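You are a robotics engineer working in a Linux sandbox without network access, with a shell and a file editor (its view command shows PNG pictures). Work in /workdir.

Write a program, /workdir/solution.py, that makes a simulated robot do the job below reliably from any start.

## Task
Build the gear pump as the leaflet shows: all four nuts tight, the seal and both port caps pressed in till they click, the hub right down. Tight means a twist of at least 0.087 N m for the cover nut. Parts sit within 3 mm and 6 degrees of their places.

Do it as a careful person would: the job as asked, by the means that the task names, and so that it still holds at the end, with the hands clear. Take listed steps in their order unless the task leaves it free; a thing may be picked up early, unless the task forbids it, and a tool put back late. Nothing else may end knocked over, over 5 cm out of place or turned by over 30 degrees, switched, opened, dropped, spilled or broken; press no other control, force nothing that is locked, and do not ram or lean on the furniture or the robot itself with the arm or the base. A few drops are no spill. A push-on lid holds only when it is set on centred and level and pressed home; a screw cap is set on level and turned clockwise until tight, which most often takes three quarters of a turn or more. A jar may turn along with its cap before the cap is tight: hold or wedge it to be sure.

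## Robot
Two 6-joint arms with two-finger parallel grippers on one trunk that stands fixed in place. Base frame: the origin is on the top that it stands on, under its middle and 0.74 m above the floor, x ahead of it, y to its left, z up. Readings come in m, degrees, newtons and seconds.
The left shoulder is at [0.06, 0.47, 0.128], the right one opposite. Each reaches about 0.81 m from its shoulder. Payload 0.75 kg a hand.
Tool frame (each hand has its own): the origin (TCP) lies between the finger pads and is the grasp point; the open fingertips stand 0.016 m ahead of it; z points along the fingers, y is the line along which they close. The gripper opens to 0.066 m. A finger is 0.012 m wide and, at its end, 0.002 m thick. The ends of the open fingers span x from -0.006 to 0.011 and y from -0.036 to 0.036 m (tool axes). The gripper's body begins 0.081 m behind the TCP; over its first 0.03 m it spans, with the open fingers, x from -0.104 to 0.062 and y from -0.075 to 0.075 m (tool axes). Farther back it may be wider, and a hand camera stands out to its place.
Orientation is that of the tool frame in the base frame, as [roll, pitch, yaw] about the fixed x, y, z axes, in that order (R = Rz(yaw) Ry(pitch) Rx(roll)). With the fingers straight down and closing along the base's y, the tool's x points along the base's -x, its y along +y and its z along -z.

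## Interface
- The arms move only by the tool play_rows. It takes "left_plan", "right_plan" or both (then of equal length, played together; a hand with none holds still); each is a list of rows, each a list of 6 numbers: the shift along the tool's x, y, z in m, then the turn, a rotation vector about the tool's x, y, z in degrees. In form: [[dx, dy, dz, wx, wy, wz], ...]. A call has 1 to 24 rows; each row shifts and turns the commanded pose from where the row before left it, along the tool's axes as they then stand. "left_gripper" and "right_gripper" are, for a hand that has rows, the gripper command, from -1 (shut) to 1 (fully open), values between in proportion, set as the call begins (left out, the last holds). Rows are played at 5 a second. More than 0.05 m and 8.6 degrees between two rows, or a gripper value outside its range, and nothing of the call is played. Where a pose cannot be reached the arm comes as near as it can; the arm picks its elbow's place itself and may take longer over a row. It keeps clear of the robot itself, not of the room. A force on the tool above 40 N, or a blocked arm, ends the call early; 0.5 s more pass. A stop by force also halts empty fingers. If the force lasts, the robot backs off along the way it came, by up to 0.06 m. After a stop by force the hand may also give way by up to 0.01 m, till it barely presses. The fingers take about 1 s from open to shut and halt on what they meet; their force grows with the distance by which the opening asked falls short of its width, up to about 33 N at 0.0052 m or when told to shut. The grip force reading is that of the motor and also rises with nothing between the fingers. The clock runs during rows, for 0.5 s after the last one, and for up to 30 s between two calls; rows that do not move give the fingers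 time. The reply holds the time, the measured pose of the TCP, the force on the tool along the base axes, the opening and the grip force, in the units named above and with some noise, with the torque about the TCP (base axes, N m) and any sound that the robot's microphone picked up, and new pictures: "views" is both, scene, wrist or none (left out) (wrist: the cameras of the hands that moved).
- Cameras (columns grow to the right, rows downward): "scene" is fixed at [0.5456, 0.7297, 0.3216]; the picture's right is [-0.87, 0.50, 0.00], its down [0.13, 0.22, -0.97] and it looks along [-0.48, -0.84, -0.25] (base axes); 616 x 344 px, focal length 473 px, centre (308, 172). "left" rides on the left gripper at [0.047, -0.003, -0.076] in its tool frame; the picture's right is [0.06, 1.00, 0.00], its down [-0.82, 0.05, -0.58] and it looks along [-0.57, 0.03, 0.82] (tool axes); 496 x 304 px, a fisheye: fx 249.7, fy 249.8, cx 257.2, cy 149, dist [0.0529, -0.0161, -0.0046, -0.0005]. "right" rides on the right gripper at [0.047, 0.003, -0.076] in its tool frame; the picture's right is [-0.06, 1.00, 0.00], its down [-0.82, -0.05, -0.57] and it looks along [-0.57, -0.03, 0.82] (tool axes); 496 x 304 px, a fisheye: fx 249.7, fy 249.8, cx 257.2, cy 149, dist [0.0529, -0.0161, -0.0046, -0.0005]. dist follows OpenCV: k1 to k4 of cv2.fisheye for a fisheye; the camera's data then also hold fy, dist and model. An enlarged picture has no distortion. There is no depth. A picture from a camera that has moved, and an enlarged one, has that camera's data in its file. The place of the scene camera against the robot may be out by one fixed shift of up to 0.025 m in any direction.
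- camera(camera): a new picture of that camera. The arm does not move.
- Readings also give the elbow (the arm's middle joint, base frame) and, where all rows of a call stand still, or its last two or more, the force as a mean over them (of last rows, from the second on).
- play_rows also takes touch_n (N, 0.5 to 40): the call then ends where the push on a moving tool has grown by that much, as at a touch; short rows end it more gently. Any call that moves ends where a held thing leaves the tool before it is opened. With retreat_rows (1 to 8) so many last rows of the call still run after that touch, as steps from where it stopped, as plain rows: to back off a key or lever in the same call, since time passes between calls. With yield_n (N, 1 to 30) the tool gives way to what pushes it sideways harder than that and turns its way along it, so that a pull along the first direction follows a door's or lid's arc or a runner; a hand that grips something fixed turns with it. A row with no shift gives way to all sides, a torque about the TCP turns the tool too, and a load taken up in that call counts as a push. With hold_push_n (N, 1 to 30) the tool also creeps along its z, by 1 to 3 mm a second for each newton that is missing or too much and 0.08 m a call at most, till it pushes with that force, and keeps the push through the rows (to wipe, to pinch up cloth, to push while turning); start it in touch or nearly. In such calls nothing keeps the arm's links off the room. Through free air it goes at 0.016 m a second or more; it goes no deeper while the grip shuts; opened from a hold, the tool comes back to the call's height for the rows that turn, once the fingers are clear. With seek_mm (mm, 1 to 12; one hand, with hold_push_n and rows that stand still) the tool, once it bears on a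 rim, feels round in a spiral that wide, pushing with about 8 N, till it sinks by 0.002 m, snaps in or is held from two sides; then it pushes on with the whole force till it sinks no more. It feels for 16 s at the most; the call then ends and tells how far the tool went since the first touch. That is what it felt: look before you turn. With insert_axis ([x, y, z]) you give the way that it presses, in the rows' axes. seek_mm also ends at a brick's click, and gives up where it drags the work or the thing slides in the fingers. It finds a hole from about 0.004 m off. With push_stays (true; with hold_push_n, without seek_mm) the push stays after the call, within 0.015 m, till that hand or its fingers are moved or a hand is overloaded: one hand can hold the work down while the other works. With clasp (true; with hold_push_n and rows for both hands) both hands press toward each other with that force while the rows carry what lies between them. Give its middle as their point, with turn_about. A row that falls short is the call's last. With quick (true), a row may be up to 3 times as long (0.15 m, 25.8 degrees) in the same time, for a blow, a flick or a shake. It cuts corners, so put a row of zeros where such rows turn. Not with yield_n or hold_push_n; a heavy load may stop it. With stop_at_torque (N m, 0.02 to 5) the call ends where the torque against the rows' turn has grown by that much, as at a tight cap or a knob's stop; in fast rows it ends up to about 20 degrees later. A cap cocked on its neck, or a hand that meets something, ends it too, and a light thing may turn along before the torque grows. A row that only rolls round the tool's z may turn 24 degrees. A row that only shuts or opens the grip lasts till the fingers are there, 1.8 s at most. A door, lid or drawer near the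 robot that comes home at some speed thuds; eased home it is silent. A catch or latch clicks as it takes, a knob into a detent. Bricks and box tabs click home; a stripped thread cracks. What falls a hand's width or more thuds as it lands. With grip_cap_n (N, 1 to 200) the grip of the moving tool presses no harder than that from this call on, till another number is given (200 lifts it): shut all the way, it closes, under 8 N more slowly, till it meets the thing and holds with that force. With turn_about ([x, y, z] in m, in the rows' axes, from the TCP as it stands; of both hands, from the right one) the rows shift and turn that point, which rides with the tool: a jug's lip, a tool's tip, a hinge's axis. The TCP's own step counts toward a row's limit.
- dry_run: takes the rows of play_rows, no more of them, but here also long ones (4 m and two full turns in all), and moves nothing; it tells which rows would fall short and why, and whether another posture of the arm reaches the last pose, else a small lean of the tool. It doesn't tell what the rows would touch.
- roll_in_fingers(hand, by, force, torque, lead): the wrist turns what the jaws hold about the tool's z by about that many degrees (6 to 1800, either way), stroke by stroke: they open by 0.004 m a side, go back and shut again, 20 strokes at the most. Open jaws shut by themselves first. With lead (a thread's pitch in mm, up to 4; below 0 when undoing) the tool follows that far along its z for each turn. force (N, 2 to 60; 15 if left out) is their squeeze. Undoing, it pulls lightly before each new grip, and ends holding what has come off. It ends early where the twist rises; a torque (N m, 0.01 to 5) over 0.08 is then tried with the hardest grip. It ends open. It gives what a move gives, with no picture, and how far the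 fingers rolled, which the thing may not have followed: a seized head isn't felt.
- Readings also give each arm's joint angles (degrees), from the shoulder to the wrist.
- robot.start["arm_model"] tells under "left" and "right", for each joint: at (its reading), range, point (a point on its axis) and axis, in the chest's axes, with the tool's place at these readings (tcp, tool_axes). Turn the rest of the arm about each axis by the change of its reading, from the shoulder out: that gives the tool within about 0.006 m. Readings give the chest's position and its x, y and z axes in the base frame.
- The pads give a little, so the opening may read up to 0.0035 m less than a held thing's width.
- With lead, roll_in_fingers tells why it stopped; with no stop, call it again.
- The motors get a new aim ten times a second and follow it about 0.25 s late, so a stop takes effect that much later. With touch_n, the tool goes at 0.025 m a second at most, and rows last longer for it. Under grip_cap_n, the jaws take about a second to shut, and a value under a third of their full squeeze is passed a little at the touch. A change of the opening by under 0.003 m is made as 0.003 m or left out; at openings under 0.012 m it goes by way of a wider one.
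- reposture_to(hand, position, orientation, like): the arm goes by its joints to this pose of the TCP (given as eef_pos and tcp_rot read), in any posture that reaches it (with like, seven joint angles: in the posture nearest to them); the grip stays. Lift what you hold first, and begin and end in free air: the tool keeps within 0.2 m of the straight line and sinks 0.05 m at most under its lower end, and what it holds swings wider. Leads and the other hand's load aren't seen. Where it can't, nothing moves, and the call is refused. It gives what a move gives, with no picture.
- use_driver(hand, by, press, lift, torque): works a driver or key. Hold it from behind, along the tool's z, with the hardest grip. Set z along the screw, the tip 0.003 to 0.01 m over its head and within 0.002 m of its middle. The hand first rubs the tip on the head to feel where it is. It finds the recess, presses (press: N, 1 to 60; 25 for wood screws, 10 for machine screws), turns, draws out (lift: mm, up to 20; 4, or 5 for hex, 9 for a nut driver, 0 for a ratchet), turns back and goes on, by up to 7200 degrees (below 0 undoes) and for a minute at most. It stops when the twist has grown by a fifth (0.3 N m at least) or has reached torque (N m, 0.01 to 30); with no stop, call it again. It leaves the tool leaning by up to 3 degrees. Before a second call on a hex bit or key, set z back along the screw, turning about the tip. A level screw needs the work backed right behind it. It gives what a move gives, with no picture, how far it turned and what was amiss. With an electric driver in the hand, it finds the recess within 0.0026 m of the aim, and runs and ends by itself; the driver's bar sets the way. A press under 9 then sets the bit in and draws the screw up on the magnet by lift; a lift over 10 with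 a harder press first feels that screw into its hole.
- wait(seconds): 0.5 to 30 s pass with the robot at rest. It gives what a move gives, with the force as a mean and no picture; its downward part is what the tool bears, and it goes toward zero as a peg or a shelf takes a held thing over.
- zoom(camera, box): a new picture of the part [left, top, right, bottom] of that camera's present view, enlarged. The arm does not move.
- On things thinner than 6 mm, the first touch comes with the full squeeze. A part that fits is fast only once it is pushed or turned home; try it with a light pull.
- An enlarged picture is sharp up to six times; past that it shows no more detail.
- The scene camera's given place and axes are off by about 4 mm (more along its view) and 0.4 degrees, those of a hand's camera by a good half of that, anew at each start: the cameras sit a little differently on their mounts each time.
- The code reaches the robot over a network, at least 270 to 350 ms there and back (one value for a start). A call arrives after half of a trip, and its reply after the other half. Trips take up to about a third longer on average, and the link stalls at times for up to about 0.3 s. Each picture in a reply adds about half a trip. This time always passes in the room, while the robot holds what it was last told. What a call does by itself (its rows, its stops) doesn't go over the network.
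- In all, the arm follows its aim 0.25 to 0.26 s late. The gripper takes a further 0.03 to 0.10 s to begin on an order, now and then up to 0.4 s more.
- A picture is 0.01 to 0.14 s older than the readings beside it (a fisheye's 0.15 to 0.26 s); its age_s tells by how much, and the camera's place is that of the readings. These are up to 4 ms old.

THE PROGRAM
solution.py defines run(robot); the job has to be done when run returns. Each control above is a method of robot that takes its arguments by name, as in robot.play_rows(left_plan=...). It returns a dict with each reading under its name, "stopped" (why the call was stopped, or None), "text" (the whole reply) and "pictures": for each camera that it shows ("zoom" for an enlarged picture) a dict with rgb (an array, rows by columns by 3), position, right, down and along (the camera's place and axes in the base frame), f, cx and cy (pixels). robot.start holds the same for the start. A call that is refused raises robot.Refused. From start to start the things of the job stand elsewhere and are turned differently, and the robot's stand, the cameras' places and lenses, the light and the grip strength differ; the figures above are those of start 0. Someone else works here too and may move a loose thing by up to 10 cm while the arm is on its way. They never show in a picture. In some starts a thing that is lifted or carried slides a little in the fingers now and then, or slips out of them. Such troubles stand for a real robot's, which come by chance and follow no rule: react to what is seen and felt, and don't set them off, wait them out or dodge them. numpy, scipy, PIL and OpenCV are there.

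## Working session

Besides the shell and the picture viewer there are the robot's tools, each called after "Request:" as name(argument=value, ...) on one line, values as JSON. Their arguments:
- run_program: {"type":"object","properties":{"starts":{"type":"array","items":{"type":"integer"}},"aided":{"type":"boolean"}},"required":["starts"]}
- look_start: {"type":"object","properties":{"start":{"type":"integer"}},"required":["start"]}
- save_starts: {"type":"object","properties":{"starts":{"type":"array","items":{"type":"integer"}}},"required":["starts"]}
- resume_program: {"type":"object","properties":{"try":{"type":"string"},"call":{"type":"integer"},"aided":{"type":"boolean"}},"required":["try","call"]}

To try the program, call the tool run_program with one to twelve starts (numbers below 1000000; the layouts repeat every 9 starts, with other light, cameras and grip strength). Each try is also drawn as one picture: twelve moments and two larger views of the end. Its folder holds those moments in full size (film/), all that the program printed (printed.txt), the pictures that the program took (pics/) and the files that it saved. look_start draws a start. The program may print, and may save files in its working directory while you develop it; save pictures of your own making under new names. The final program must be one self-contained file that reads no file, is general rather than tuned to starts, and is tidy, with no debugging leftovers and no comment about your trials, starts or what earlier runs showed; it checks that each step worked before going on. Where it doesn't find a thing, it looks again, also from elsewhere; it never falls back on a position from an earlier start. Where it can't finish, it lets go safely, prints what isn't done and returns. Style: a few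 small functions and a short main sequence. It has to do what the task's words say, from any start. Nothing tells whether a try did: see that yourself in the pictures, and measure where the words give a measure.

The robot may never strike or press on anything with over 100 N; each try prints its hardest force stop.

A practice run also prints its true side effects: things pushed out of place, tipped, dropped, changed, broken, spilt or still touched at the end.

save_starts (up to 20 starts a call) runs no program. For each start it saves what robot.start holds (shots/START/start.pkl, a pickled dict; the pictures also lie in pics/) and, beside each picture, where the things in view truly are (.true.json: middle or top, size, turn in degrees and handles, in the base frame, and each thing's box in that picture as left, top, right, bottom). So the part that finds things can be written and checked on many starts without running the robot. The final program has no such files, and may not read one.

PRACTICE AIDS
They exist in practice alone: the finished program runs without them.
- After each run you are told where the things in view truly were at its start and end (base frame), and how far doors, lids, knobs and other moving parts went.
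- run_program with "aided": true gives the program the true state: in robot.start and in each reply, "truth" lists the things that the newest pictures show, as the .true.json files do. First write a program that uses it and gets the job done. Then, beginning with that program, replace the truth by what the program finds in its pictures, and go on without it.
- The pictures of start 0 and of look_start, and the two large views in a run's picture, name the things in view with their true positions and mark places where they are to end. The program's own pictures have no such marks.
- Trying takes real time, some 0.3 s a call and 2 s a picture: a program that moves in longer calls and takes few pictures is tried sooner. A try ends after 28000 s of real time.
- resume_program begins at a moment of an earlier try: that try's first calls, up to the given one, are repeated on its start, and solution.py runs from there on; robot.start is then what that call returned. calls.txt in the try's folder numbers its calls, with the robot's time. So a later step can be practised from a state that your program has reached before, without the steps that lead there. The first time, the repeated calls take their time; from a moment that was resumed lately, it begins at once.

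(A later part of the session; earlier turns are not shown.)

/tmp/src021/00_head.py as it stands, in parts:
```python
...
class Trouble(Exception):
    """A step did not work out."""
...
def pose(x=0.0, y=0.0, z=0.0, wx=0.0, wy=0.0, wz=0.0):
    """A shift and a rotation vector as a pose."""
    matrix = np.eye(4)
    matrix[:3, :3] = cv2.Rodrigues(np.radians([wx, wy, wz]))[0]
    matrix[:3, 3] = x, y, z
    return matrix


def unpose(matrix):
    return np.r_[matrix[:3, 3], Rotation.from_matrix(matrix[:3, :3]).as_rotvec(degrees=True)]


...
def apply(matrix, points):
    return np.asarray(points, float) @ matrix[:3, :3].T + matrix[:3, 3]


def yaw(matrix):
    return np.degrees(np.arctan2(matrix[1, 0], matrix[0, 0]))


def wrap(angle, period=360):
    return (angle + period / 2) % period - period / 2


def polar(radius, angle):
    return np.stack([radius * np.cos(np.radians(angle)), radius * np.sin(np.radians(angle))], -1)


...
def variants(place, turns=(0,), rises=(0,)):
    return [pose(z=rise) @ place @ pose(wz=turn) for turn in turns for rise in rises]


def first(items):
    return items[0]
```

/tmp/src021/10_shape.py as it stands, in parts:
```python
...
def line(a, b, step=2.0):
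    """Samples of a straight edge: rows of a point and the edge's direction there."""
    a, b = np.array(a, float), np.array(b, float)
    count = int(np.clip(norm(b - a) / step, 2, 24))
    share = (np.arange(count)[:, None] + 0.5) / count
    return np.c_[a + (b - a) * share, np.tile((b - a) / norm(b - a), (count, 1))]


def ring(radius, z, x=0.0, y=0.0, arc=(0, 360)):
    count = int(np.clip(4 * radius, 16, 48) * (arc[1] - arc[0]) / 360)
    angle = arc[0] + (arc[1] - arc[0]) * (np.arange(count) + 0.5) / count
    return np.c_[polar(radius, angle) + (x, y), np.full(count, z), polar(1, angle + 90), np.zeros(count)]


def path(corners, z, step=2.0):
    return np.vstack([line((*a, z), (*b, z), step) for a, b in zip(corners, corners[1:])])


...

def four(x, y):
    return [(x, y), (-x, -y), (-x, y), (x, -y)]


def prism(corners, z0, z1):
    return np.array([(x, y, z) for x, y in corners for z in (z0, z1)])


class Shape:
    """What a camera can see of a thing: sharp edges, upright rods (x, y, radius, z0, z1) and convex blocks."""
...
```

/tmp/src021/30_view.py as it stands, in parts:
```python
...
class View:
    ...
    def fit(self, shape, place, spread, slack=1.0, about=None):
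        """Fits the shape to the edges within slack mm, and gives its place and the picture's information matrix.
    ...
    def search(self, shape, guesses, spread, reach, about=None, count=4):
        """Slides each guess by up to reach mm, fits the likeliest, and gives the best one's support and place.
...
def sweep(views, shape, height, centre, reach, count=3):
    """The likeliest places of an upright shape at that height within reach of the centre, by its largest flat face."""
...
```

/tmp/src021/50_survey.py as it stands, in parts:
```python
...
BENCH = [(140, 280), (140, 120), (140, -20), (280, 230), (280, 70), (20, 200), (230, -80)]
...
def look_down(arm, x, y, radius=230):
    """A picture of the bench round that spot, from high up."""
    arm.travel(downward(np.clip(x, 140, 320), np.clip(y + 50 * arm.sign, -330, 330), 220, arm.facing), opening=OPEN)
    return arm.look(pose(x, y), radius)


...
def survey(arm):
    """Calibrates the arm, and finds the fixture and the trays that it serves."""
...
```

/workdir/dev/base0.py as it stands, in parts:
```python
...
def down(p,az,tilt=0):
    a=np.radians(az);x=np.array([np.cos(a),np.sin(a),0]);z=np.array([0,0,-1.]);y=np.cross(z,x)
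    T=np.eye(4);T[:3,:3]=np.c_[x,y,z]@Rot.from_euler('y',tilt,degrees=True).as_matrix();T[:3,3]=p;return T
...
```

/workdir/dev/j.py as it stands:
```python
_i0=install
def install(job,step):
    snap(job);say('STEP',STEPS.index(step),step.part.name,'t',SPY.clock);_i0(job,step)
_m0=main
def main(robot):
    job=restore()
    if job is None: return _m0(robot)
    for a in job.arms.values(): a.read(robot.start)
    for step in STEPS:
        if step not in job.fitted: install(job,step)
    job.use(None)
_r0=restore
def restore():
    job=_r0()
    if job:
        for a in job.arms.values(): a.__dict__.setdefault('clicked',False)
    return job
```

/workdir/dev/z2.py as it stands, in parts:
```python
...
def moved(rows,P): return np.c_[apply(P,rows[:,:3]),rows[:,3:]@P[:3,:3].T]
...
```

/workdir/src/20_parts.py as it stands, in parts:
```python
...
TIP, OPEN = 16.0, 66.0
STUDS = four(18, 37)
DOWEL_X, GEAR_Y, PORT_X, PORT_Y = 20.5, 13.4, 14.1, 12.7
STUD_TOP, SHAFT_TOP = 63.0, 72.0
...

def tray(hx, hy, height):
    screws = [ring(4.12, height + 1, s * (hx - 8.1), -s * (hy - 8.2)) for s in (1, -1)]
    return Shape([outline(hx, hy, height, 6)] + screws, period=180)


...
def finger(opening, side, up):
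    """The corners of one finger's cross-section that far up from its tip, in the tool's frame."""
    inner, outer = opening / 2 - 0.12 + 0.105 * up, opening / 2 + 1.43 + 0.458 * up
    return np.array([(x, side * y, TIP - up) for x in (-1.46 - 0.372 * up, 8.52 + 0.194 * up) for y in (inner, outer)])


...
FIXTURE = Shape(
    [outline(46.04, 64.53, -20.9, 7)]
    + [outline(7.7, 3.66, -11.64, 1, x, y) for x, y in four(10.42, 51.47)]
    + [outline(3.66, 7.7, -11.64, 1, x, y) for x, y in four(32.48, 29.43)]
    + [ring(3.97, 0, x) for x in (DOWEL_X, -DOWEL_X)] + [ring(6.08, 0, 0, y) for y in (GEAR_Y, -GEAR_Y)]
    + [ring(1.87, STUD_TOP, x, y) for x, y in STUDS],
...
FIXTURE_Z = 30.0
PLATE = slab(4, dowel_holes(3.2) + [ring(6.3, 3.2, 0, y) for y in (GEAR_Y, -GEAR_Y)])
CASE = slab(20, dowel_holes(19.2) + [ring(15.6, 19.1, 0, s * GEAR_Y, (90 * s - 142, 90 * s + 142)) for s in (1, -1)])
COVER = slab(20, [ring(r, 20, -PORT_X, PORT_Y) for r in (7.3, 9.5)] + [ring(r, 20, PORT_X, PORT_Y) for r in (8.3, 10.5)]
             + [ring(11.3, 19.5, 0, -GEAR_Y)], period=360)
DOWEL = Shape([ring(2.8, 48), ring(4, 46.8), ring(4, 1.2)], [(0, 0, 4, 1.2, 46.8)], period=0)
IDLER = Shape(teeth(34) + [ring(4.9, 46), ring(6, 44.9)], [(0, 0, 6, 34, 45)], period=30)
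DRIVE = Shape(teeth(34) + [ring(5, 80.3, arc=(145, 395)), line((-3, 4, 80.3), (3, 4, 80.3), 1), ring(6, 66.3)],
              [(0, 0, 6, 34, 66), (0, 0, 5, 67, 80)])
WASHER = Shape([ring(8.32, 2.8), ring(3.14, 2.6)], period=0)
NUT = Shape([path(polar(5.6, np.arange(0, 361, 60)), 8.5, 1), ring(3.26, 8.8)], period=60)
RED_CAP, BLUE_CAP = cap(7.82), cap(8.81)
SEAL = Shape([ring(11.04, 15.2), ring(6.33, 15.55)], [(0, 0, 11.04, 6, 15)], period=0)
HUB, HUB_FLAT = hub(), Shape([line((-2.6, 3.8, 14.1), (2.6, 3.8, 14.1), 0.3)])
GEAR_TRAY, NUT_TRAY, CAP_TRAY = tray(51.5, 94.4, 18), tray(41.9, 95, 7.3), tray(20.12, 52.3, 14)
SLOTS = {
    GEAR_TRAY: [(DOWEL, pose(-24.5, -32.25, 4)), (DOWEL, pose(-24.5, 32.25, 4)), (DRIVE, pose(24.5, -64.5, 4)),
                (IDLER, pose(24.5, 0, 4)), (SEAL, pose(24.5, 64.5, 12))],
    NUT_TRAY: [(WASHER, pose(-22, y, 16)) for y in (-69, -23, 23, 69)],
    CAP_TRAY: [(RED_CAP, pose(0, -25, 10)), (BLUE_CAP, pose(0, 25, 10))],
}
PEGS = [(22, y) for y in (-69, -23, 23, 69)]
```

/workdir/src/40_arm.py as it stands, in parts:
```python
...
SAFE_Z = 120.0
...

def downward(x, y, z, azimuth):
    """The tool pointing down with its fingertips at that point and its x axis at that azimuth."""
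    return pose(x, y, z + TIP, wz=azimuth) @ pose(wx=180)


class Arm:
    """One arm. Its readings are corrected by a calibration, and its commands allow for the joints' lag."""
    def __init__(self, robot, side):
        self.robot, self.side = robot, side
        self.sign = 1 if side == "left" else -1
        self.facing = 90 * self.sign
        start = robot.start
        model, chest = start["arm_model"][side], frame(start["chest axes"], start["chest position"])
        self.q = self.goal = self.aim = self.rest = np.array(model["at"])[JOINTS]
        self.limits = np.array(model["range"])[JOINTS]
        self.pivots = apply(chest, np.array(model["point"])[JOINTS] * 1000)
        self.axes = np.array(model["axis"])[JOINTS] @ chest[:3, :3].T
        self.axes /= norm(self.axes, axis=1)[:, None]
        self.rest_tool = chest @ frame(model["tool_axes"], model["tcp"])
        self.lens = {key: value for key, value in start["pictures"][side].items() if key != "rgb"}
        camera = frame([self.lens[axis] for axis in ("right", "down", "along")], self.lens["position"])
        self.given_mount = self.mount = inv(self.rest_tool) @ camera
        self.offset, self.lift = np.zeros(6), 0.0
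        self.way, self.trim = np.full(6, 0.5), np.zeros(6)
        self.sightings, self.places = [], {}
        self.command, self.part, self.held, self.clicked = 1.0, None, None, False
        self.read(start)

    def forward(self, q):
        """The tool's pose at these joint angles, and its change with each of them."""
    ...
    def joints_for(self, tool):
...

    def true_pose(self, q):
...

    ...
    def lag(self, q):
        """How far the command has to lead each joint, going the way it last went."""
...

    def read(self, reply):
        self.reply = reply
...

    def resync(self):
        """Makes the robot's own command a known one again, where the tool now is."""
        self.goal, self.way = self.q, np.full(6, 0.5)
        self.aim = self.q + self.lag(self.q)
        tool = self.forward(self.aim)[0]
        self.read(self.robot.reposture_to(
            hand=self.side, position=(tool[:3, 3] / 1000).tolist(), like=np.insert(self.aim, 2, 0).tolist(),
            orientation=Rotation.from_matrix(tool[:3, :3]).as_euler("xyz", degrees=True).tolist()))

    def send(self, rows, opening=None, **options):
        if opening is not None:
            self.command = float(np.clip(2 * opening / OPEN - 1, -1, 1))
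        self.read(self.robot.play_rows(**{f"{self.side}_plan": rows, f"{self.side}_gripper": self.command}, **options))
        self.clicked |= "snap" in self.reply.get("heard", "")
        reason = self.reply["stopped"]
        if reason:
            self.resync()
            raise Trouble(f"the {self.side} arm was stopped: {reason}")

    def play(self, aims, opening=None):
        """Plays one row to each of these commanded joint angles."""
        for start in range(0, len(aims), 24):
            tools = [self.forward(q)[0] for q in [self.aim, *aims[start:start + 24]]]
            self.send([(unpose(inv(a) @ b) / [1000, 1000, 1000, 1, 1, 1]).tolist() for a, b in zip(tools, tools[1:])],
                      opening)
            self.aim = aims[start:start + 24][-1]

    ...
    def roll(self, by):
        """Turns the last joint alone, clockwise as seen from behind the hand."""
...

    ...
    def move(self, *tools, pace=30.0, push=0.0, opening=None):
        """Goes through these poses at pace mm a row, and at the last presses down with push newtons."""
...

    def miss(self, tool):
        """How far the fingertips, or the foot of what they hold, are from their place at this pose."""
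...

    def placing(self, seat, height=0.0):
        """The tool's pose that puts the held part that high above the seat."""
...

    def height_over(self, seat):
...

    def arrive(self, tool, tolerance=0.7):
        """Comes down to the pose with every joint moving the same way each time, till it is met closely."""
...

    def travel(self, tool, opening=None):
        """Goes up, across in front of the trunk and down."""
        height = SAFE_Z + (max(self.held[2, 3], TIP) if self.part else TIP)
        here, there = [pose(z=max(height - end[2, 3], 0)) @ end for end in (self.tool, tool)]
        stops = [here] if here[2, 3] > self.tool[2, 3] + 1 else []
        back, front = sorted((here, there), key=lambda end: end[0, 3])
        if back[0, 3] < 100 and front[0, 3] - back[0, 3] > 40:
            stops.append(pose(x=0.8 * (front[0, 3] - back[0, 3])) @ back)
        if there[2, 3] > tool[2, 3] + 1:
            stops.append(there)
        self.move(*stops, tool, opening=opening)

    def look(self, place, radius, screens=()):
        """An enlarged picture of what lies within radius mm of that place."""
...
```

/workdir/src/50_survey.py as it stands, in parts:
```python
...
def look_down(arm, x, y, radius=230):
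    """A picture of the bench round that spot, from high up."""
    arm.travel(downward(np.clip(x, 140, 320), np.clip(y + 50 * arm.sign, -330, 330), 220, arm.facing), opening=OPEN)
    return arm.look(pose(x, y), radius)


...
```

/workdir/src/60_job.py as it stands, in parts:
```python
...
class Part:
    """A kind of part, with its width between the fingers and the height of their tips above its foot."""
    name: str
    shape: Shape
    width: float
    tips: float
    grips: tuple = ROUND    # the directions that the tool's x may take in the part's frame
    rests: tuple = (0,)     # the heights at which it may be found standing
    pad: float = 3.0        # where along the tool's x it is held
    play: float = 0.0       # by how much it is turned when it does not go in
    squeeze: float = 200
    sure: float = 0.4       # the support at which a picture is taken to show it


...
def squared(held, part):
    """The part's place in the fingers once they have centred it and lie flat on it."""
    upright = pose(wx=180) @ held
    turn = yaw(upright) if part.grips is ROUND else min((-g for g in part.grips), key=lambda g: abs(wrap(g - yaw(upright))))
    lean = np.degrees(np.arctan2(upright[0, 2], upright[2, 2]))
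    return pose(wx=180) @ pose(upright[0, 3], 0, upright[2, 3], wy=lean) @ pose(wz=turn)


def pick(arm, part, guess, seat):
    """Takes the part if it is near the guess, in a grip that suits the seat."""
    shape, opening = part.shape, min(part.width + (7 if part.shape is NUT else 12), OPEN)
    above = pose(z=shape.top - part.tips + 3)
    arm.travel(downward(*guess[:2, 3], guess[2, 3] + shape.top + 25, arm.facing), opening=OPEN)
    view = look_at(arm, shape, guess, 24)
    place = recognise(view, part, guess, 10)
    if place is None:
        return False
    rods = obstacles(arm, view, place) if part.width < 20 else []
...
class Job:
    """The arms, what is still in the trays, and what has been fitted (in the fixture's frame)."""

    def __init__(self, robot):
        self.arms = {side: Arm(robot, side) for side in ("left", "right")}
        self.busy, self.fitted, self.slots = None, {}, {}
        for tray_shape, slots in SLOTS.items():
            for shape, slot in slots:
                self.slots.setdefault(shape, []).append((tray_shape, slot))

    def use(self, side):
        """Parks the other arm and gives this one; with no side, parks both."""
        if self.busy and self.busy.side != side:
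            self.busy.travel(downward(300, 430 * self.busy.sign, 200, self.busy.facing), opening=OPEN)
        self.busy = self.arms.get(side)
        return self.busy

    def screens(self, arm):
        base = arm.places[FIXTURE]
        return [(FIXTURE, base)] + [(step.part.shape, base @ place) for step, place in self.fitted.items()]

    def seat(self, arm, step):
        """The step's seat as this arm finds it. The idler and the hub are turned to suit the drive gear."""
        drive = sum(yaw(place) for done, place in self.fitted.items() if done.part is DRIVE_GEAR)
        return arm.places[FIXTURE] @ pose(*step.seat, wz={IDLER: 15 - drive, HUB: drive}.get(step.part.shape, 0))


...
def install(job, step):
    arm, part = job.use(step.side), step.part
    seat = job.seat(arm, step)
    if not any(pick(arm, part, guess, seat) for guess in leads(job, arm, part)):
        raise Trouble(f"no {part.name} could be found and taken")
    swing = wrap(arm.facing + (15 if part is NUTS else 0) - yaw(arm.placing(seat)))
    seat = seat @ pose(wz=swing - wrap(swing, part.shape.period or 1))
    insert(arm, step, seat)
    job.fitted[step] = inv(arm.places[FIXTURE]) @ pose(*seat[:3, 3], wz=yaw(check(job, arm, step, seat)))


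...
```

View /tmp/a.png

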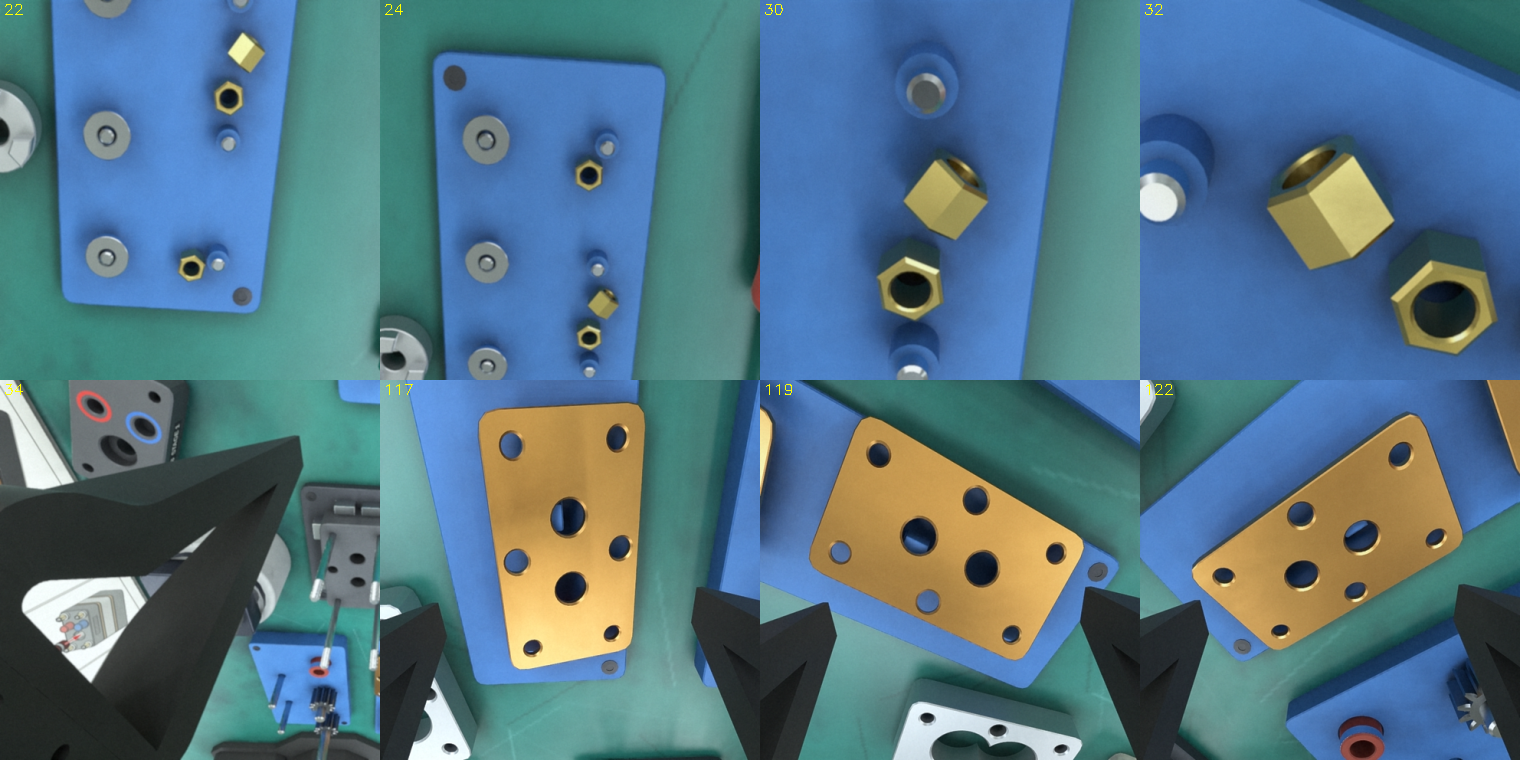

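```bash
cd /workdir
python3 - <<'E'
def sub(f,a,b):
    s=open(f).read();assert s.count(a)==1,(f,a,s.count(a));open(f,'w').write(s.replace(a,b))
sub('src/10_shape.py','''def four(x, y):''','''def moved(place, rows):
    return np.c_[apply(place, rows[:, :3]), rows[:, 3:] @ place[:3, :3].T]


def four(x, y):''')
sub('src/20_parts.py','''def tray(hx, hy, height):''','''def fallen_nut():
    corners, lying = polar(5.7, np.arange(0, 361, 60)), pose(z=5, wy=90)
    ends = [np.vstack([path(corners * 0.98, 4.2 * side, 1), ring(3.26, 4.4 * side)]) for side in (1, -1)]
    ridges = [line((*corner, -4), (*corner, 4), 0.8) for corner in corners[1:]]
    return Shape([moved(lying, np.vstack(ends + ridges))], blocks=[apply(lying, prism(corners, -4.4, 4.4))], period=180)


def tray(hx, hy, height):''')
sub('src/20_parts.py','''RED_CAP, BLUE_CAP =''','''FALLEN_NUT = fallen_nut()
RED_CAP, BLUE_CAP =''')
f='src/40_arm.py'
sub(f,'''def downward(x, y, z, azimuth):
    """The tool pointing down with its fingertips at that point and its x axis at that azimuth."""
    return pose(x, y, z + TIP, wz=azimuth) @ pose(wx=180)
''','''def downward(x, y, z, azimuth, lean=0):
    """The tool pointing down with its fingertips at that point, its x axis at that azimuth, and leaning that way."""
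    return pose(x, y, z, wz=azimuth) @ pose(wy=lean) @ pose(z=TIP, wx=180)


def rows_between(tools):
    return [(unpose(inv(a) @ b) / [1000, 1000, 1000, 1, 1, 1]).tolist() for a, b in zip(tools, tools[1:])]
''')
sub(f,'''        self.command, self.part, self.held, self.clicked = 1.0, None, None, False
''','''        self.command, self.clicked = 1.0, False
        self.part = self.held = self.last_seen = None
''')
sub(f,'''        self.read(self.robot.reposture_to(
            hand=self.side, position=(tool[:3, 3] / 1000).tolist(), like=np.insert(self.aim, 2, 0).tolist(),
            orientation=Rotation.from_matrix(tool[:3, :3]).as_euler("xyz", degrees=True).tolist()))
''','''        try:
            self.read(self.robot.reposture_to(
                hand=self.side, position=(tool[:3, 3] / 1000).tolist(), like=np.insert(self.aim, 2, 0).tolist(),
                orientation=Rotation.from_matrix(tool[:3, :3]).as_euler("xyz", degrees=True).tolist()))
        except self.robot.Refused:
            self.aim = self.q
''')
sub(f,'''        reason = self.reply["stopped"]
        if reason:
            self.resync()
            raise Trouble(f"the {self.side} arm was stopped: {reason}")
''','''        reason = self.reply["stopped"] or "out of reach" in self.reply["text"] and "out of reach"
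        if reason or self.lost():
            self.resync()
            if self.lost():
                reason, self.last_seen, self.part = f"the {self.part.name} slipped out", self.tool @ self.held, None
            raise Trouble(f"the {self.side} arm had to stop: {reason}")

    def lost(self):
        return self.part is not None and self.opening < self.part.width - 4.5
''')
sub(f,'''            tools = [self.forward(q)[0] for q in [self.aim, *aims[start:start + 24]]]
            self.send([(unpose(inv(a) @ b) / [1000, 1000, 1000, 1, 1, 1]).tolist() for a, b in zip(tools, tools[1:])],
                      opening)
''','''            self.send(rows_between([self.forward(q)[0] for q in [self.aim, *aims[start:start + 24]]]), opening)
''')
sub(f,'''    def travel(self, tool, opening=None):
        """Goes up, across in front of the trunk and down."""
''','''    def route(self, tool):
        """The poses that lead up, across in front of the trunk and down to that one."""
''')
sub(f,'''        self.move(*stops, tool, opening=opening)
''','''        return [*stops, tool]

    def travel(self, tool, opening=None):
        self.move(*self.route(tool), opening=opening)

    def reaches(self, *tools):
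        """Whether the arm gets through these poses, with some room round the last, without meeting the robot."""
        tools = [*tools, *(pose(x, y) @ tools[-1] for x, y in four(7, 7))]
        aims = np.array([self.joints_for(tool) for tool in tools])
        if (aims < self.limits[:, 0] + 4).any() or (aims > self.limits[:, 1] - 4).any() or (aims[:, 4] < 12).any():
            return False
        rows = rows_between([self.forward(q)[0] for q in [self.aim, *aims]])
        return "short" not in self.robot.dry_run(**{f"{self.side}_plan": rows})["text"]

    def bench(self, x, y):
        """The bench's height there, going by the nearest fixed thing."""
        shape = min(self.places, key=lambda shape: norm(self.places[shape][:2, 3] - (x, y)))
        return self.places[shape][2, 3] - (FIXTURE_Z if shape is FIXTURE else 0)
''')
sub('src/50_survey.py','''    arm.travel(downward(np.clip(x, 140, 320), np.clip(y + 50 * arm.sign, -330, 330), 220, arm.facing), opening=OPEN)
''','''    arm.travel(downward(np.clip(x, 140, 300), arm.sign * np.clip(arm.sign * y + 50, 30, 330), 220, arm.facing), OPEN)
''')
E
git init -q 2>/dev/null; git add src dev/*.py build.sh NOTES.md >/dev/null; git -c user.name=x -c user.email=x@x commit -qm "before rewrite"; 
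cat > src/60_pick.py <<'E'
# ---------------------------------------------------------------- finding and taking the parts

ROUND = range(0, 360, 15)


@dataclass(eq=False)
class Part:
    """A kind of part, with its width between the fingers and the height of their tips above its foot."""
    name: str
    shape: Shape
    width: float
    tips: float
    sure: float             # the support at which a picture is taken to show it
    grips: tuple = ROUND    # the directions that the tool's x may take in the part's frame
    leans: tuple = (0, -14, 14, -26, 26)
    rests: tuple = (0,)     # the heights above the bench at which it may be found
    pad: float = 3.0        # where along the tool's x it is held
    play: float = 0.0       # by how much it is turned when it does not go in
    squeeze: float = 200.0
    fallen: object = None   # the same thing lying on its side

    @property
    def large(self):
        return self.width > 50


def grasp(part, place, grip, height=0.0):
    """The tool's pose for that turn and lean, or that high above it."""
    return place @ downward(0, 0, part.tips + height, *grip) @ pose(x=-part.pad)


def look_at(arm, shape, place, margin=12, screens=()):
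    return arm.look(place @ pose(z=shape.top / 2), max(shape.radius, shape.top / 2) + margin, screens)


def at_height(view, shape, place, height):
    """The place at that height where the shape's top would show in the same spot of the picture."""
    sight = apply(place, (0, 0, shape.top)) - view.camera[:3, 3]
    return pose(*sight * (height - place[2, 3]) / sight[2]) @ place


def recognise_slab(view, shape, guess, reach):
    """Finds a layer of the pump, which may lie askew on something, and tells it from the other layers."""
    support, place = view.search(shape, variants(guess, np.arange(-6, 7, 1.5), (-3, 0, 3)), [3, 3, 3, 0.2, 0.2, 8], reach)
    if support < 0.88:
        tilts = [pose(wy=tilt) for tilt in range(-24, 25, 8)] + [pose(wx=tilt) for tilt in (-15, -7, 7, 15)]
        guesses = [way @ tilt for way in variants(guess, (-3, 0, 3), (-6, 0, 6)) for tilt in tilts]
        askew = view.search(shape, guesses, [3, 3, 5, 6, 6, 4], reach, count=8)
        support, place = askew if askew[0] > support + 0.05 else (support, place)
    rivals = [view.support(rival, way) for rival in (PLATE, CASE, COVER) if rival is not shape
              for way in variants(place, (0, 180), [shape.top - rival.top])]
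    return support * (support > max(rivals)), place


def recognise(arm, view, part, guess, reach):
    """The support for the part within reach of the guess, and its place."""
    shape = part.shape
    if part.large:
        return recognise_slab(view, shape, guess, reach)
    heights = [arm.bench(*guess[:2, 3]) + rest for rest in part.rests]
    heights = [guess[2, 3]] + [height for height in heights if abs(height - guess[2, 3]) > 3]
    turns = range(0, 360, 5) if shape is HUB else (-9, -3, 3, 9) if shape.period else (0,)
    spread = [3, 3, 0.4, 0.2, 0.2, 8]
    support, place = max((view.search(shape, variants(at_height(view, shape, guess, height), turns), spread, reach)
                          for height in heights), key=first)
    if shape is HUB:
        place = max(variants(place, (0, 120, 240)), key=lambda way: view.support(HUB_FLAT, way))
    return support, place


def spot(arm, view, part, centre, radius):
    """The places where a picture from high up shows the part, the clearest first."""
    floor, leads, places = arm.bench(*centre), [], []
    for rest in part.rests:
        leads += sweep([view], part.shape, floor + rest, centre, radius, 3 if part.large else 6)
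    for _, guess in sorted(leads, key=first, reverse=True)[:4 if part.large else 8]:
        support, place = recognise(arm, view, part, guess, 5)
        apart = all(norm((place - other)[:2, 3]) > 8 for _, other in places)
        if support > part.sure and apart and norm((place - arm.places[FIXTURE])[:2, 3]) > 60:
            places.append((support, place))
    return [place for _, place in sorted(places, key=first, reverse=True)]


def lookouts(arm, part):
    """The middles and radii of the pictures in which to look for the part, the likeliest first."""
    hints = [] if arm.last_seen is None else [arm.last_seen[:2, 3]]
    if part.shape is NUT:
        hints += [apply(arm.places[NUT_TRAY], (10, y, 0))[:2] for y in (-47, 47)]
    if part.width > 25:
        return [(centre, 230) for centre in hints + [(x, arm.sign * y) for x, y in BENCH]]
    tiles = [np.array([x, arm.sign * y]) for x in range(-10, 360, 120) for y in range(-80, 410, 120)]
    tiles.sort(key=lambda tile: min((norm(tile - hint) for hint in hints), default=0))
    return [(centre, 75) for centre in hints + tiles]


def leads(job, arm, part):
    """Places where the part may be, each with the way it lies. It looks round only as far as it has to."""
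    if arm.last_seen is None and job.slots.get(part.shape):
        tray_shape, slot = job.slots[part.shape].pop(0)
        arm.last_seen = arm.places[tray_shape] @ slot
        yield part, arm.last_seen
    for centre, radius in lookouts(arm, part):
        for _ in range(3):
            view, seen = look_down(arm, *centre, radius), False
            for kind in filter(None, (part, part.fallen)):
                for place in spot(arm, view, kind, centre, radius):
                    seen = True
                    yield kind, place
            if not seen:
                break


def obstacles(job, arm, view, place):
    """What stands near a part, as upright rods: x, y, radius and top."""
    base = arm.places[FIXTURE]
    rods = [(*apply(base, (x, y, STUD_TOP)), 10) for x, y in STUDS]
    rods += [(*apply(at, (0, 0, shape.top)), shape.radius + 5) for shape, at in job.screens(arm)[1:]]
    if NUT_TRAY in arm.places:
        tray_place = arm.places[NUT_TRAY]
        rods += [(*apply(tray_place, (side * x, y, top)), radius) for x, y in PEGS for side in (1, -1)
                 for radius, top in ((4.6, 16), (2.7, 23))]
        rods += [(*apply(other, (0, 0, 9)), 6)
                 for score, other in sweep([view], NUT, tray_place[2, 3] + 8, place[:2, 3], 22, 4) if score > 0.35]
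    return [(x, y, radius, top) for x, y, top, radius in rods if norm((x, y) - place[:2, 3]) > 5]


def clearance(tool, opening, rods):
    """The least gap between the hand and the rods."""
    corners = np.array([finger(opening, side, up) for side in (1, -1) for up in (*range(0, 20, 2), *range(20, 80, 5))])
    body = [(x, y, -81) for x in np.linspace(-104, 62, 14) for y in np.linspace(-75, 75, 13)]
    points = apply(tool, np.vstack([*np.vstack(np.linspace(corners[:, :2], corners[:, 2:], 7)), body]))
    return min([9.0] + [np.min(norm(points[points[:, 2] < top + 1, :2] - (x, y), axis=1) - radius, initial=9)
                        for x, y, radius, top in rods])


def choose_grip(arm, part, place, seat, opening, rods):
    """The turn and lean of the tool that suit the part's place and its seat best, of those that the arm can take."""
    def cost(grip):
        swing = abs(wrap(yaw(place) + grip[0] - arm.facing))
        swing += abs(wrap(yaw(seat) + grip[0] - arm.facing, part.shape.period or 1))
        return swing + 2.5 * abs(grip[1]) + 80 * max(2.5 - clearance(grasp(part, place, grip), opening, rods), 0)

    for grip in sorted(((turn, lean) for turn in part.grips for lean in part.leans), key=cost)[:60]:
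        if arm.reaches(*arm.route(grasp(part, place, grip))):
            return grip
    return None


def squared(held, part):
    """The part's place in the fingers once they have centred it and lie flat on it."""
    upright = pose(wx=180) @ held
    lean = np.degrees(np.arctan2(upright[0, 2], upright[2, 2]))
    turn = yaw(pose(wy=-lean) @ upright)
    if part.grips is not ROUND:
        turn = min((-grip for grip in part.grips), key=lambda way: abs(wrap(way - turn)))
    return pose(wx=180) @ pose(upright[0, 3], 0, upright[2, 3], wy=lean) @ pose(wz=turn)


def approach(job, arm, part, guess, seat, opening):
    """Looks at the guess from above and then from just over the part. Gives the tool's pose for taking it, and its place."""
    shape, over = part.shape, part.shape.top - part.tips + 3
    grip = choose_grip(arm, part, guess, seat, opening, [])
    if grip is None:
        return None
    arm.travel(grasp(part, guess, grip, over + 22), OPEN)
    view = look_at(arm, shape, guess, 24)
    support, place = recognise(arm, view, part, guess, 10)
    grip = support > part.sure and choose_grip(arm, part, place, seat, opening, obstacles(job, arm, view, place))
    if not grip:
        return None
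    arm.move(grasp(part, place, grip, over + 14), opening=opening)
    arm.arrive(grasp(part, place, grip, over), 1.0)
    support, place = look_at(arm, shape, place).search(shape, [place], [2, 2, 0.4, 0.2, 0.2, 3], 3)
    return (grasp(part, place, grip), place) if support > 0.8 * part.sure else None


def pick(job, arm, part, guess, seat):
    """Takes the part if it is near the guess, in a grip that suits the seat."""
    opening = min(part.width + (7 if 9 < part.width < 11 else 12), OPEN)
    tool, place = approach(job, arm, part, guess, seat, opening) or (None, None)
    if tool is None:
        return False
    arm.last_seen = place
    if part.tips < 0 and place[2, 3] < arm.bench(*place[:2, 3]) + 5:
        tool = pose(z=0.5 - part.tips) @ tool
    arm.move(tool, pace=3)
    if arm.miss(tool)[2] < 2.5 - min(part.tips, 0) / 2:
        arm.grip(0, part.squeeze)
        if -3.5 < arm.opening - part.width < 1.5:
            arm.part, arm.held, arm.clicked = part, squared(inv(arm.tool) @ place, part), False
            arm.move(pose(z=25) @ tool, pace=4)
            return True
        arm.grip(opening)
    arm.move(pose(z=part.shape.top - part.tips + 5) @ tool, pace=5)
    return False


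def rise(arm):
    arm.move(pose(z=max(SAFE_Z - 5 + TIP - arm.tool[2, 3], 10)) @ arm.true_pose(arm.goal), pace=8)


def let_go(arm):
    width, arm.part = arm.part.width, None
    arm.grip(min(width + 8, OPEN))


def put_down(arm, tool):
    """Lowers what the hand holds to that pose, where it rests on the bench, and leaves it there."""
    arm.travel(pose(z=25) @ tool)
    arm.move(tool, pace=2)
    let_go(arm)
    rise(arm)


def stand_up(arm):
    """Turns a nut that lay on its side over so far that it settles on its end, on the free bench by the fixture."""
    x, y, _ = apply(arm.places[FIXTURE], (52, 97 * arm.sign, 0))
    middle, floor = apply(arm.held, (0, 0, 5)), arm.bench(x, y)
    tool = downward(x, y, 0, 0, 38)
    put_down(arm, pose(*((x, y, floor + 6.5) - apply(tool, middle))) @ tool)
    return pose(x, y, floor)


def fetch(job, arm, part, seat):
    for kind, guess in leads(job, arm, part):
        if pick(job, arm, kind, guess, seat):
            if kind is not part:
                arm.last_seen = stand_up(arm)
                return fetch(job, arm, part, seat)
            return None
    raise Trouble(f"no {part.name} could be found and taken")


E
cat > src/70_fit.py <<'E'
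# ---------------------------------------------------------------- fitting the parts

HOPS = [(0, 0, 0), (1, 0, 0), (-1, 0, 0), (0, 0, 1), (0, 0, -1), (0, 1, 0), (0, -1, 0), (1, 1, -1), (-1, -1, 1),
        (1, -1, 1), (-1, 1, -1), (2, 0, 0), (-2, 0, 0), (0, 0, 2), (0, 0, -2)]


@dataclass(eq=False)
class Step:
    """Where a part's foot belongs in the fixture, and how far above that it first meets something and is let go."""
    side: str
    part: Part
    seat: tuple
    mouth: float
    stop: float
    home: object = None     # what is done before it is let go
    finish: object = None   # and after


def look_in_hand(arm, grasped):
    """Corrects the held part's place in the fingers by a picture: it may have slid along them."""
    shape = arm.part.shape
    view = look_at(arm, shape, arm.tool @ grasped, 16)
    pads = view.tool @ pose(arm.part.pad, 0, TIP - 4)
    guesses = [view.tool @ pose(z=slide) @ grasped for slide in (0, -2.5, 2.5, 5, 7.5)]
    places = [view.fit(shape, guess, [0.4, 0.3, 1.2, 0.3, 1.5, 2.5], 0.7, pads)[0] for guess in guesses]
    best = max(places, key=lambda place: view.support(shape, place) - 0.02 * norm((place - guesses[0])[:3, 3]))
    arm.held = inv(view.tool) @ best


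def lower(arm, seat, mouth, stop):
    """Takes the held part down its seat's axis, with a push where it binds. Tells whether it got to the stop."""
    height, pace = max(mouth - 5.5, stop), 1.5
    while True:
        tool = arm.placing(seat, height)
        arm.move(tool, pace=pace)
        if arm.miss(tool)[2] > 2 and arm.height_over(seat) < mouth - 2.5:
            arm.move(tool, push=max(13 - arm.miss(tool)[2], 3))
            arm.move(tool, pace=pace)
        if arm.miss(tool)[2] > 2.5 or height == stop:
            return arm.miss(tool)[2] <= 2.5
        height, pace = max(height - 12, stop), 2.2


def insert(arm, step, seat):
    """Feels the held part onto its seat, beside the first aim if need be, and lets it go there."""
    part, grasped = step.part, arm.held
    swing = wrap(arm.facing + (15 if part.shape is NUT else 0) - yaw(arm.placing(seat)))
    seat = seat @ pose(wz=swing - wrap(swing, part.shape.period or 1))
    arm.travel(arm.placing(seat, max(step.mouth + 15, STUD_TOP + 5 - step.seat[2] - part.tips)))
    for along, across, turn in HOPS:
        look_in_hand(arm, grasped)
        aim = pose(*apply(pose(wz=yaw(arm.tool)), (along, across, 0))) @ seat @ pose(wz=turn * part.play)
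        arm.arrive(arm.placing(aim, step.mouth + 5))
        if lower(arm, aim, step.mouth, step.stop) and (not step.home or step.home(arm, aim)):
            return let_go(arm)
        arm.move(arm.placing(aim, step.mouth + 9), pace=4)
    raise Trouble(f"the {part.name} does not go in")


def settle(arm, seat):
    """Sets the part down with a light push."""
    arm.move(arm.placing(seat), push=6)
    arm.move(arm.placing(seat, arm.height_over(seat)))
    return True


def push_till_click(arm, tool):
    """Pushes down toward that pose, harder each time, till there is a click and once more."""
    for force in 6, 12, 18, 24, 29, 33, 33:
        home = arm.clicked
        arm.move(pose(z=arm.miss(tool)[2] - 0.5) @ tool, push=force - 6 * home)
        if home:
            break
    arm.move(pose(z=arm.miss(tool)[2]) @ tool)
    return arm.clicked


def press(arm, seat):
    return push_till_click(arm, arm.placing(seat))


def press_rim(arm, seat):
    """Presses the seal in with a fingertip on either side of the shaft, so that it stays round."""
    tool = downward(*seat[:2, 3], seat[2, 3] + SEAL.top, arm.facing) @ pose(x=-3.5)
    arm.move(pose(z=20) @ tool, pace=4)
    arm.grip(15)
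    arm.arrive(pose(z=12) @ tool)
    arm.move(pose(z=7) @ tool, pace=1.5)
    if not push_till_click(arm, tool):
        raise Trouble("the seal does not click")


def start_thread(arm, seat):
    arm.move(arm.placing(seat, 6), pace=1, push=3)
    arm.roll(wrap(yaw(arm.tool) - 60))
    arm.turned = 0
    return True


def screw(arm, seat):
    """Runs the nut down its stud with the fingers, half a turn at a time, till it is tight."""
    arm.move(downward(*seat[:2, 3], seat[2, 3] + 5.5, 60), pace=2, opening=18)
    arm.way = np.full(6, 0.5)
    arm.play([arm.goal + arm.lag(arm.goal)])
    idle, twist = [0.07], 0
    for _ in range(20):
        arm.roll(-180)
        arm.grip(0)
        width, end = arm.opening, arm.turned + 180
        while arm.turned < end:
            by = min(end - arm.turned, 180 if arm.turned < 1980 else 30 if twist < 0.04 else 10)
            arm.turned += by
            arm.roll(by)
            reading = arm.reply[f"{arm.side}_wrist_torque"][2]
            twist = reading - np.median(idle)
            if twist > 0.15 or twist > 0.07 and arm.opening > width + 0.35:
                arm.roll(-3)
                return arm.grip(18)
            if twist < 0.04:
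                idle.append(reading)
        arm.grip(18)
    raise Trouble("the nut does not come tight")


DOWELS = Part("dowel", DOWEL, 8, 32, 0.4)
PLATES = Part("wear plate", PLATE, 56, -3, 0.75, (90, 270), rests=(16, 0), play=0.8)
GEAR_CASE = Part("gear case", CASE, 56, 4, 0.75, (90, 270), play=0.8)
DRIVE_GEAR = Part("drive gear", DRIVE, 12, 48, 0.5)
IDLER_GEAR = Part("idler gear", IDLER, 12, 36, 0.5, play=4)
FRONT_COVER = Part("front cover", COVER, 56, 4, 0.75, (90, 270), play=0.8)
WASHERS = Part("washer", WASHER, 16.7, -2.5, 0.7)
FALLEN_NUTS = Part("nut", FALLEN_NUT, 10.4, 2.5, 0.6, (0, 180), (-27,), (8, 0))
NUTS = Part("nut", NUT, 10, 1.5, 0.8, range(30, 360, 60), (0,), (8, 16.5, 0), pad=0, fallen=FALLEN_NUTS)

STEPS = [
    *(Step("right", DOWELS, (x, 0, -14), 14, 1, settle) for x in (DOWEL_X, -DOWEL_X)),
    Step("right", PLATES, (0, 0, 0), STUD_TOP, 4),
    Step("right", GEAR_CASE, (0, 0, 4), STUD_TOP - 4, 0, settle),
    Step("right", DRIVE_GEAR, (0, 0.3 - GEAR_Y, -9), 20, 1, settle),
    Step("right", IDLER_GEAR, (0, GEAR_Y - 0.4, -9), 20, 4),
    Step("right", PLATES, (0, 0, 24), SHAFT_TOP - 24, 4),
    Step("left", FRONT_COVER, (0, 0, 28), SHAFT_TOP - 28, 0, settle),
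    *(Step("left", WASHERS, (x, y, 48), STUD_TOP - 48, 4) for x, y in STUDS),
    *(Step("left", NUTS, (x, y, 51), STUD_TOP - 51, 7, start_thread, screw) for x, y in STUDS),
    Step("right", Part("red cap", RED_CAP, 15.6, 8, 0.45), (-PORT_X, PORT_Y, 43), 5, 4.5, press),
    Step("right", Part("blue cap", BLUE_CAP, 17.6, 8, 0.45), (PORT_X, PORT_Y, 43), 5, 4.5, press),
    Step("right", Part("seal", SEAL, 22, 8.5, 0.7, squeeze=5), (0, -GEAR_Y, 40), SHAFT_TOP - 40, 9.5, finish=press_rim),
    Step("left", Part("hub", HUB, 29.3, 4, 0.6, play=5), (0, -GEAR_Y, 57.3), SHAFT_TOP - 57.3, 1, settle),
]


E
cat > src/80_job.py <<'E'
# ---------------------------------------------------------------- the job

class Job:
    """The arms, what is still in the trays, and what has been fitted (in the fixture's frame)."""

    def __init__(self, robot):
        self.arms = {side: Arm(robot, side) for side in ("left", "right")}
        self.busy, self.fitted, self.slots = None, {}, {}
        for tray_shape, slots in SLOTS.items():
            for shape, slot in slots:
                self.slots.setdefault(shape, []).append((tray_shape, slot))

    def use(self, side):
        """Parks the other arm and gives this one; with no side, parks both."""
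        if self.busy and self.busy.side != side:
            self.busy.travel(downward(300, 430 * self.busy.sign, 200, self.busy.facing), OPEN)
        self.busy = self.arms.get(side)
        return self.busy

    def screens(self, arm):
        base = arm.places[FIXTURE]
        return [(FIXTURE, base)] + [(step.part.shape, base @ place) for step, place in self.fitted.items()]

    def seat(self, arm, step):
        """The step's seat as this arm finds it. The idler and the hub are turned to suit the drive gear."""
        drive = sum(yaw(place) for done, place in self.fitted.items() if done.part is DRIVE_GEAR)
        return arm.places[FIXTURE] @ pose(*step.seat, wz={IDLER: 15 - drive, HUB: drive}.get(step.part.shape, 0))


def inspect(job, arm, step, seat, least):
    """Looks at the seat, from a second side if need be. Gives the part's place if it is seen on the seat's axis."""
    shape = step.part.shape
    turns = np.arange(0, shape.period, 3) if shape in (NUT, IDLER, DRIVE) else (-9, 0, 9) if shape is HUB else (0,)
    for side in 0, 45:
        arm.move(downward(*seat[:2, 3], SAFE_Z - 5, arm.facing + side) @ pose(x=10), opening=OPEN)
        view = look_at(arm, shape, seat, 20, job.screens(arm))
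        guesses = variants(seat, turns, np.arange(0, step.mouth + 1, 2))
        support, place = view.search(shape, guesses, [0.5, 0.5, 2, 0.3, 0.3, 4], 0.8)
        if support > least and (place - seat)[2, 3] > -2.5:
            return place
    return None


def work(job, arm, step, seat, in_place):
    """Fetches and fits the part, as far as that is still to do. Tells whether all went well."""
    try:
        if not in_place:
            if not arm.part:
                fetch(job, arm, step.part, seat)
            insert(arm, step, seat)
        if step.finish:
            step.finish(arm, seat)
        return True
    except Trouble as trouble:
        print(f"{trouble}; trying again")
        return False


def install(job, step):
    """Does one step till the part is seen to sit on its seat."""
    arm, part, place = job.use(step.side), step.part, None
    seat, arm.last_seen = job.seat(arm, step), None
    for _ in range(5):
        done = work(job, arm, step, seat, in_place=step.finish and place is not None)
        if not arm.part and arm.opening < 14:
            arm.grip(18)
        rise(arm)
        place = None if arm.part else inspect(job, arm, step, seat, part.sure * (0.5 if done else 0.85))
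        if place is not None:
            if (place - seat)[2, 3] < (2.5 if part.large else 5.5) and (done or step.home in (None, settle) and not step.finish):
                job.fitted[step] = inv(arm.places[FIXTURE]) @ pose(*seat[:3, 3], wz=yaw(place))
                return
            if not step.finish:
                pick(job, arm, part, place, seat)
    raise Trouble(f"the {part.name} could not be fitted")


def withdraw(job):
    """Puts back what a hand still holds, and parks the arms."""
    arm = job.busy
    if arm.part:
        put_down(arm, arm.placing(arm.last_seen))
    job.use(None)


def run(robot):
    job = Job(robot)
    try:
        for side in job.arms:
            survey(job.use(side))
        for step in STEPS:
            install(job, step)
    except (Trouble, robot.Refused) as trouble:
        print(f"Stopped: {trouble}. Not fitted:", ", ".join(step.part.name for step in STEPS if step not in job.fitted))
    try:
        withdraw(job)
    except (Trouble, robot.Refused) as trouble:
        print(f"The arm could not be parked: {trouble}")
E
rm src/60_job.py; sed -i 's/self.command, self.clicked = 1.0, False/self.command, self.clicked, self.turned = 1.0, False, 0/' src/40_arm.py; ./build.sh dev/j.py
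```

```text
1295 solution.pybash: git: command not found
bash: git: command not found
```

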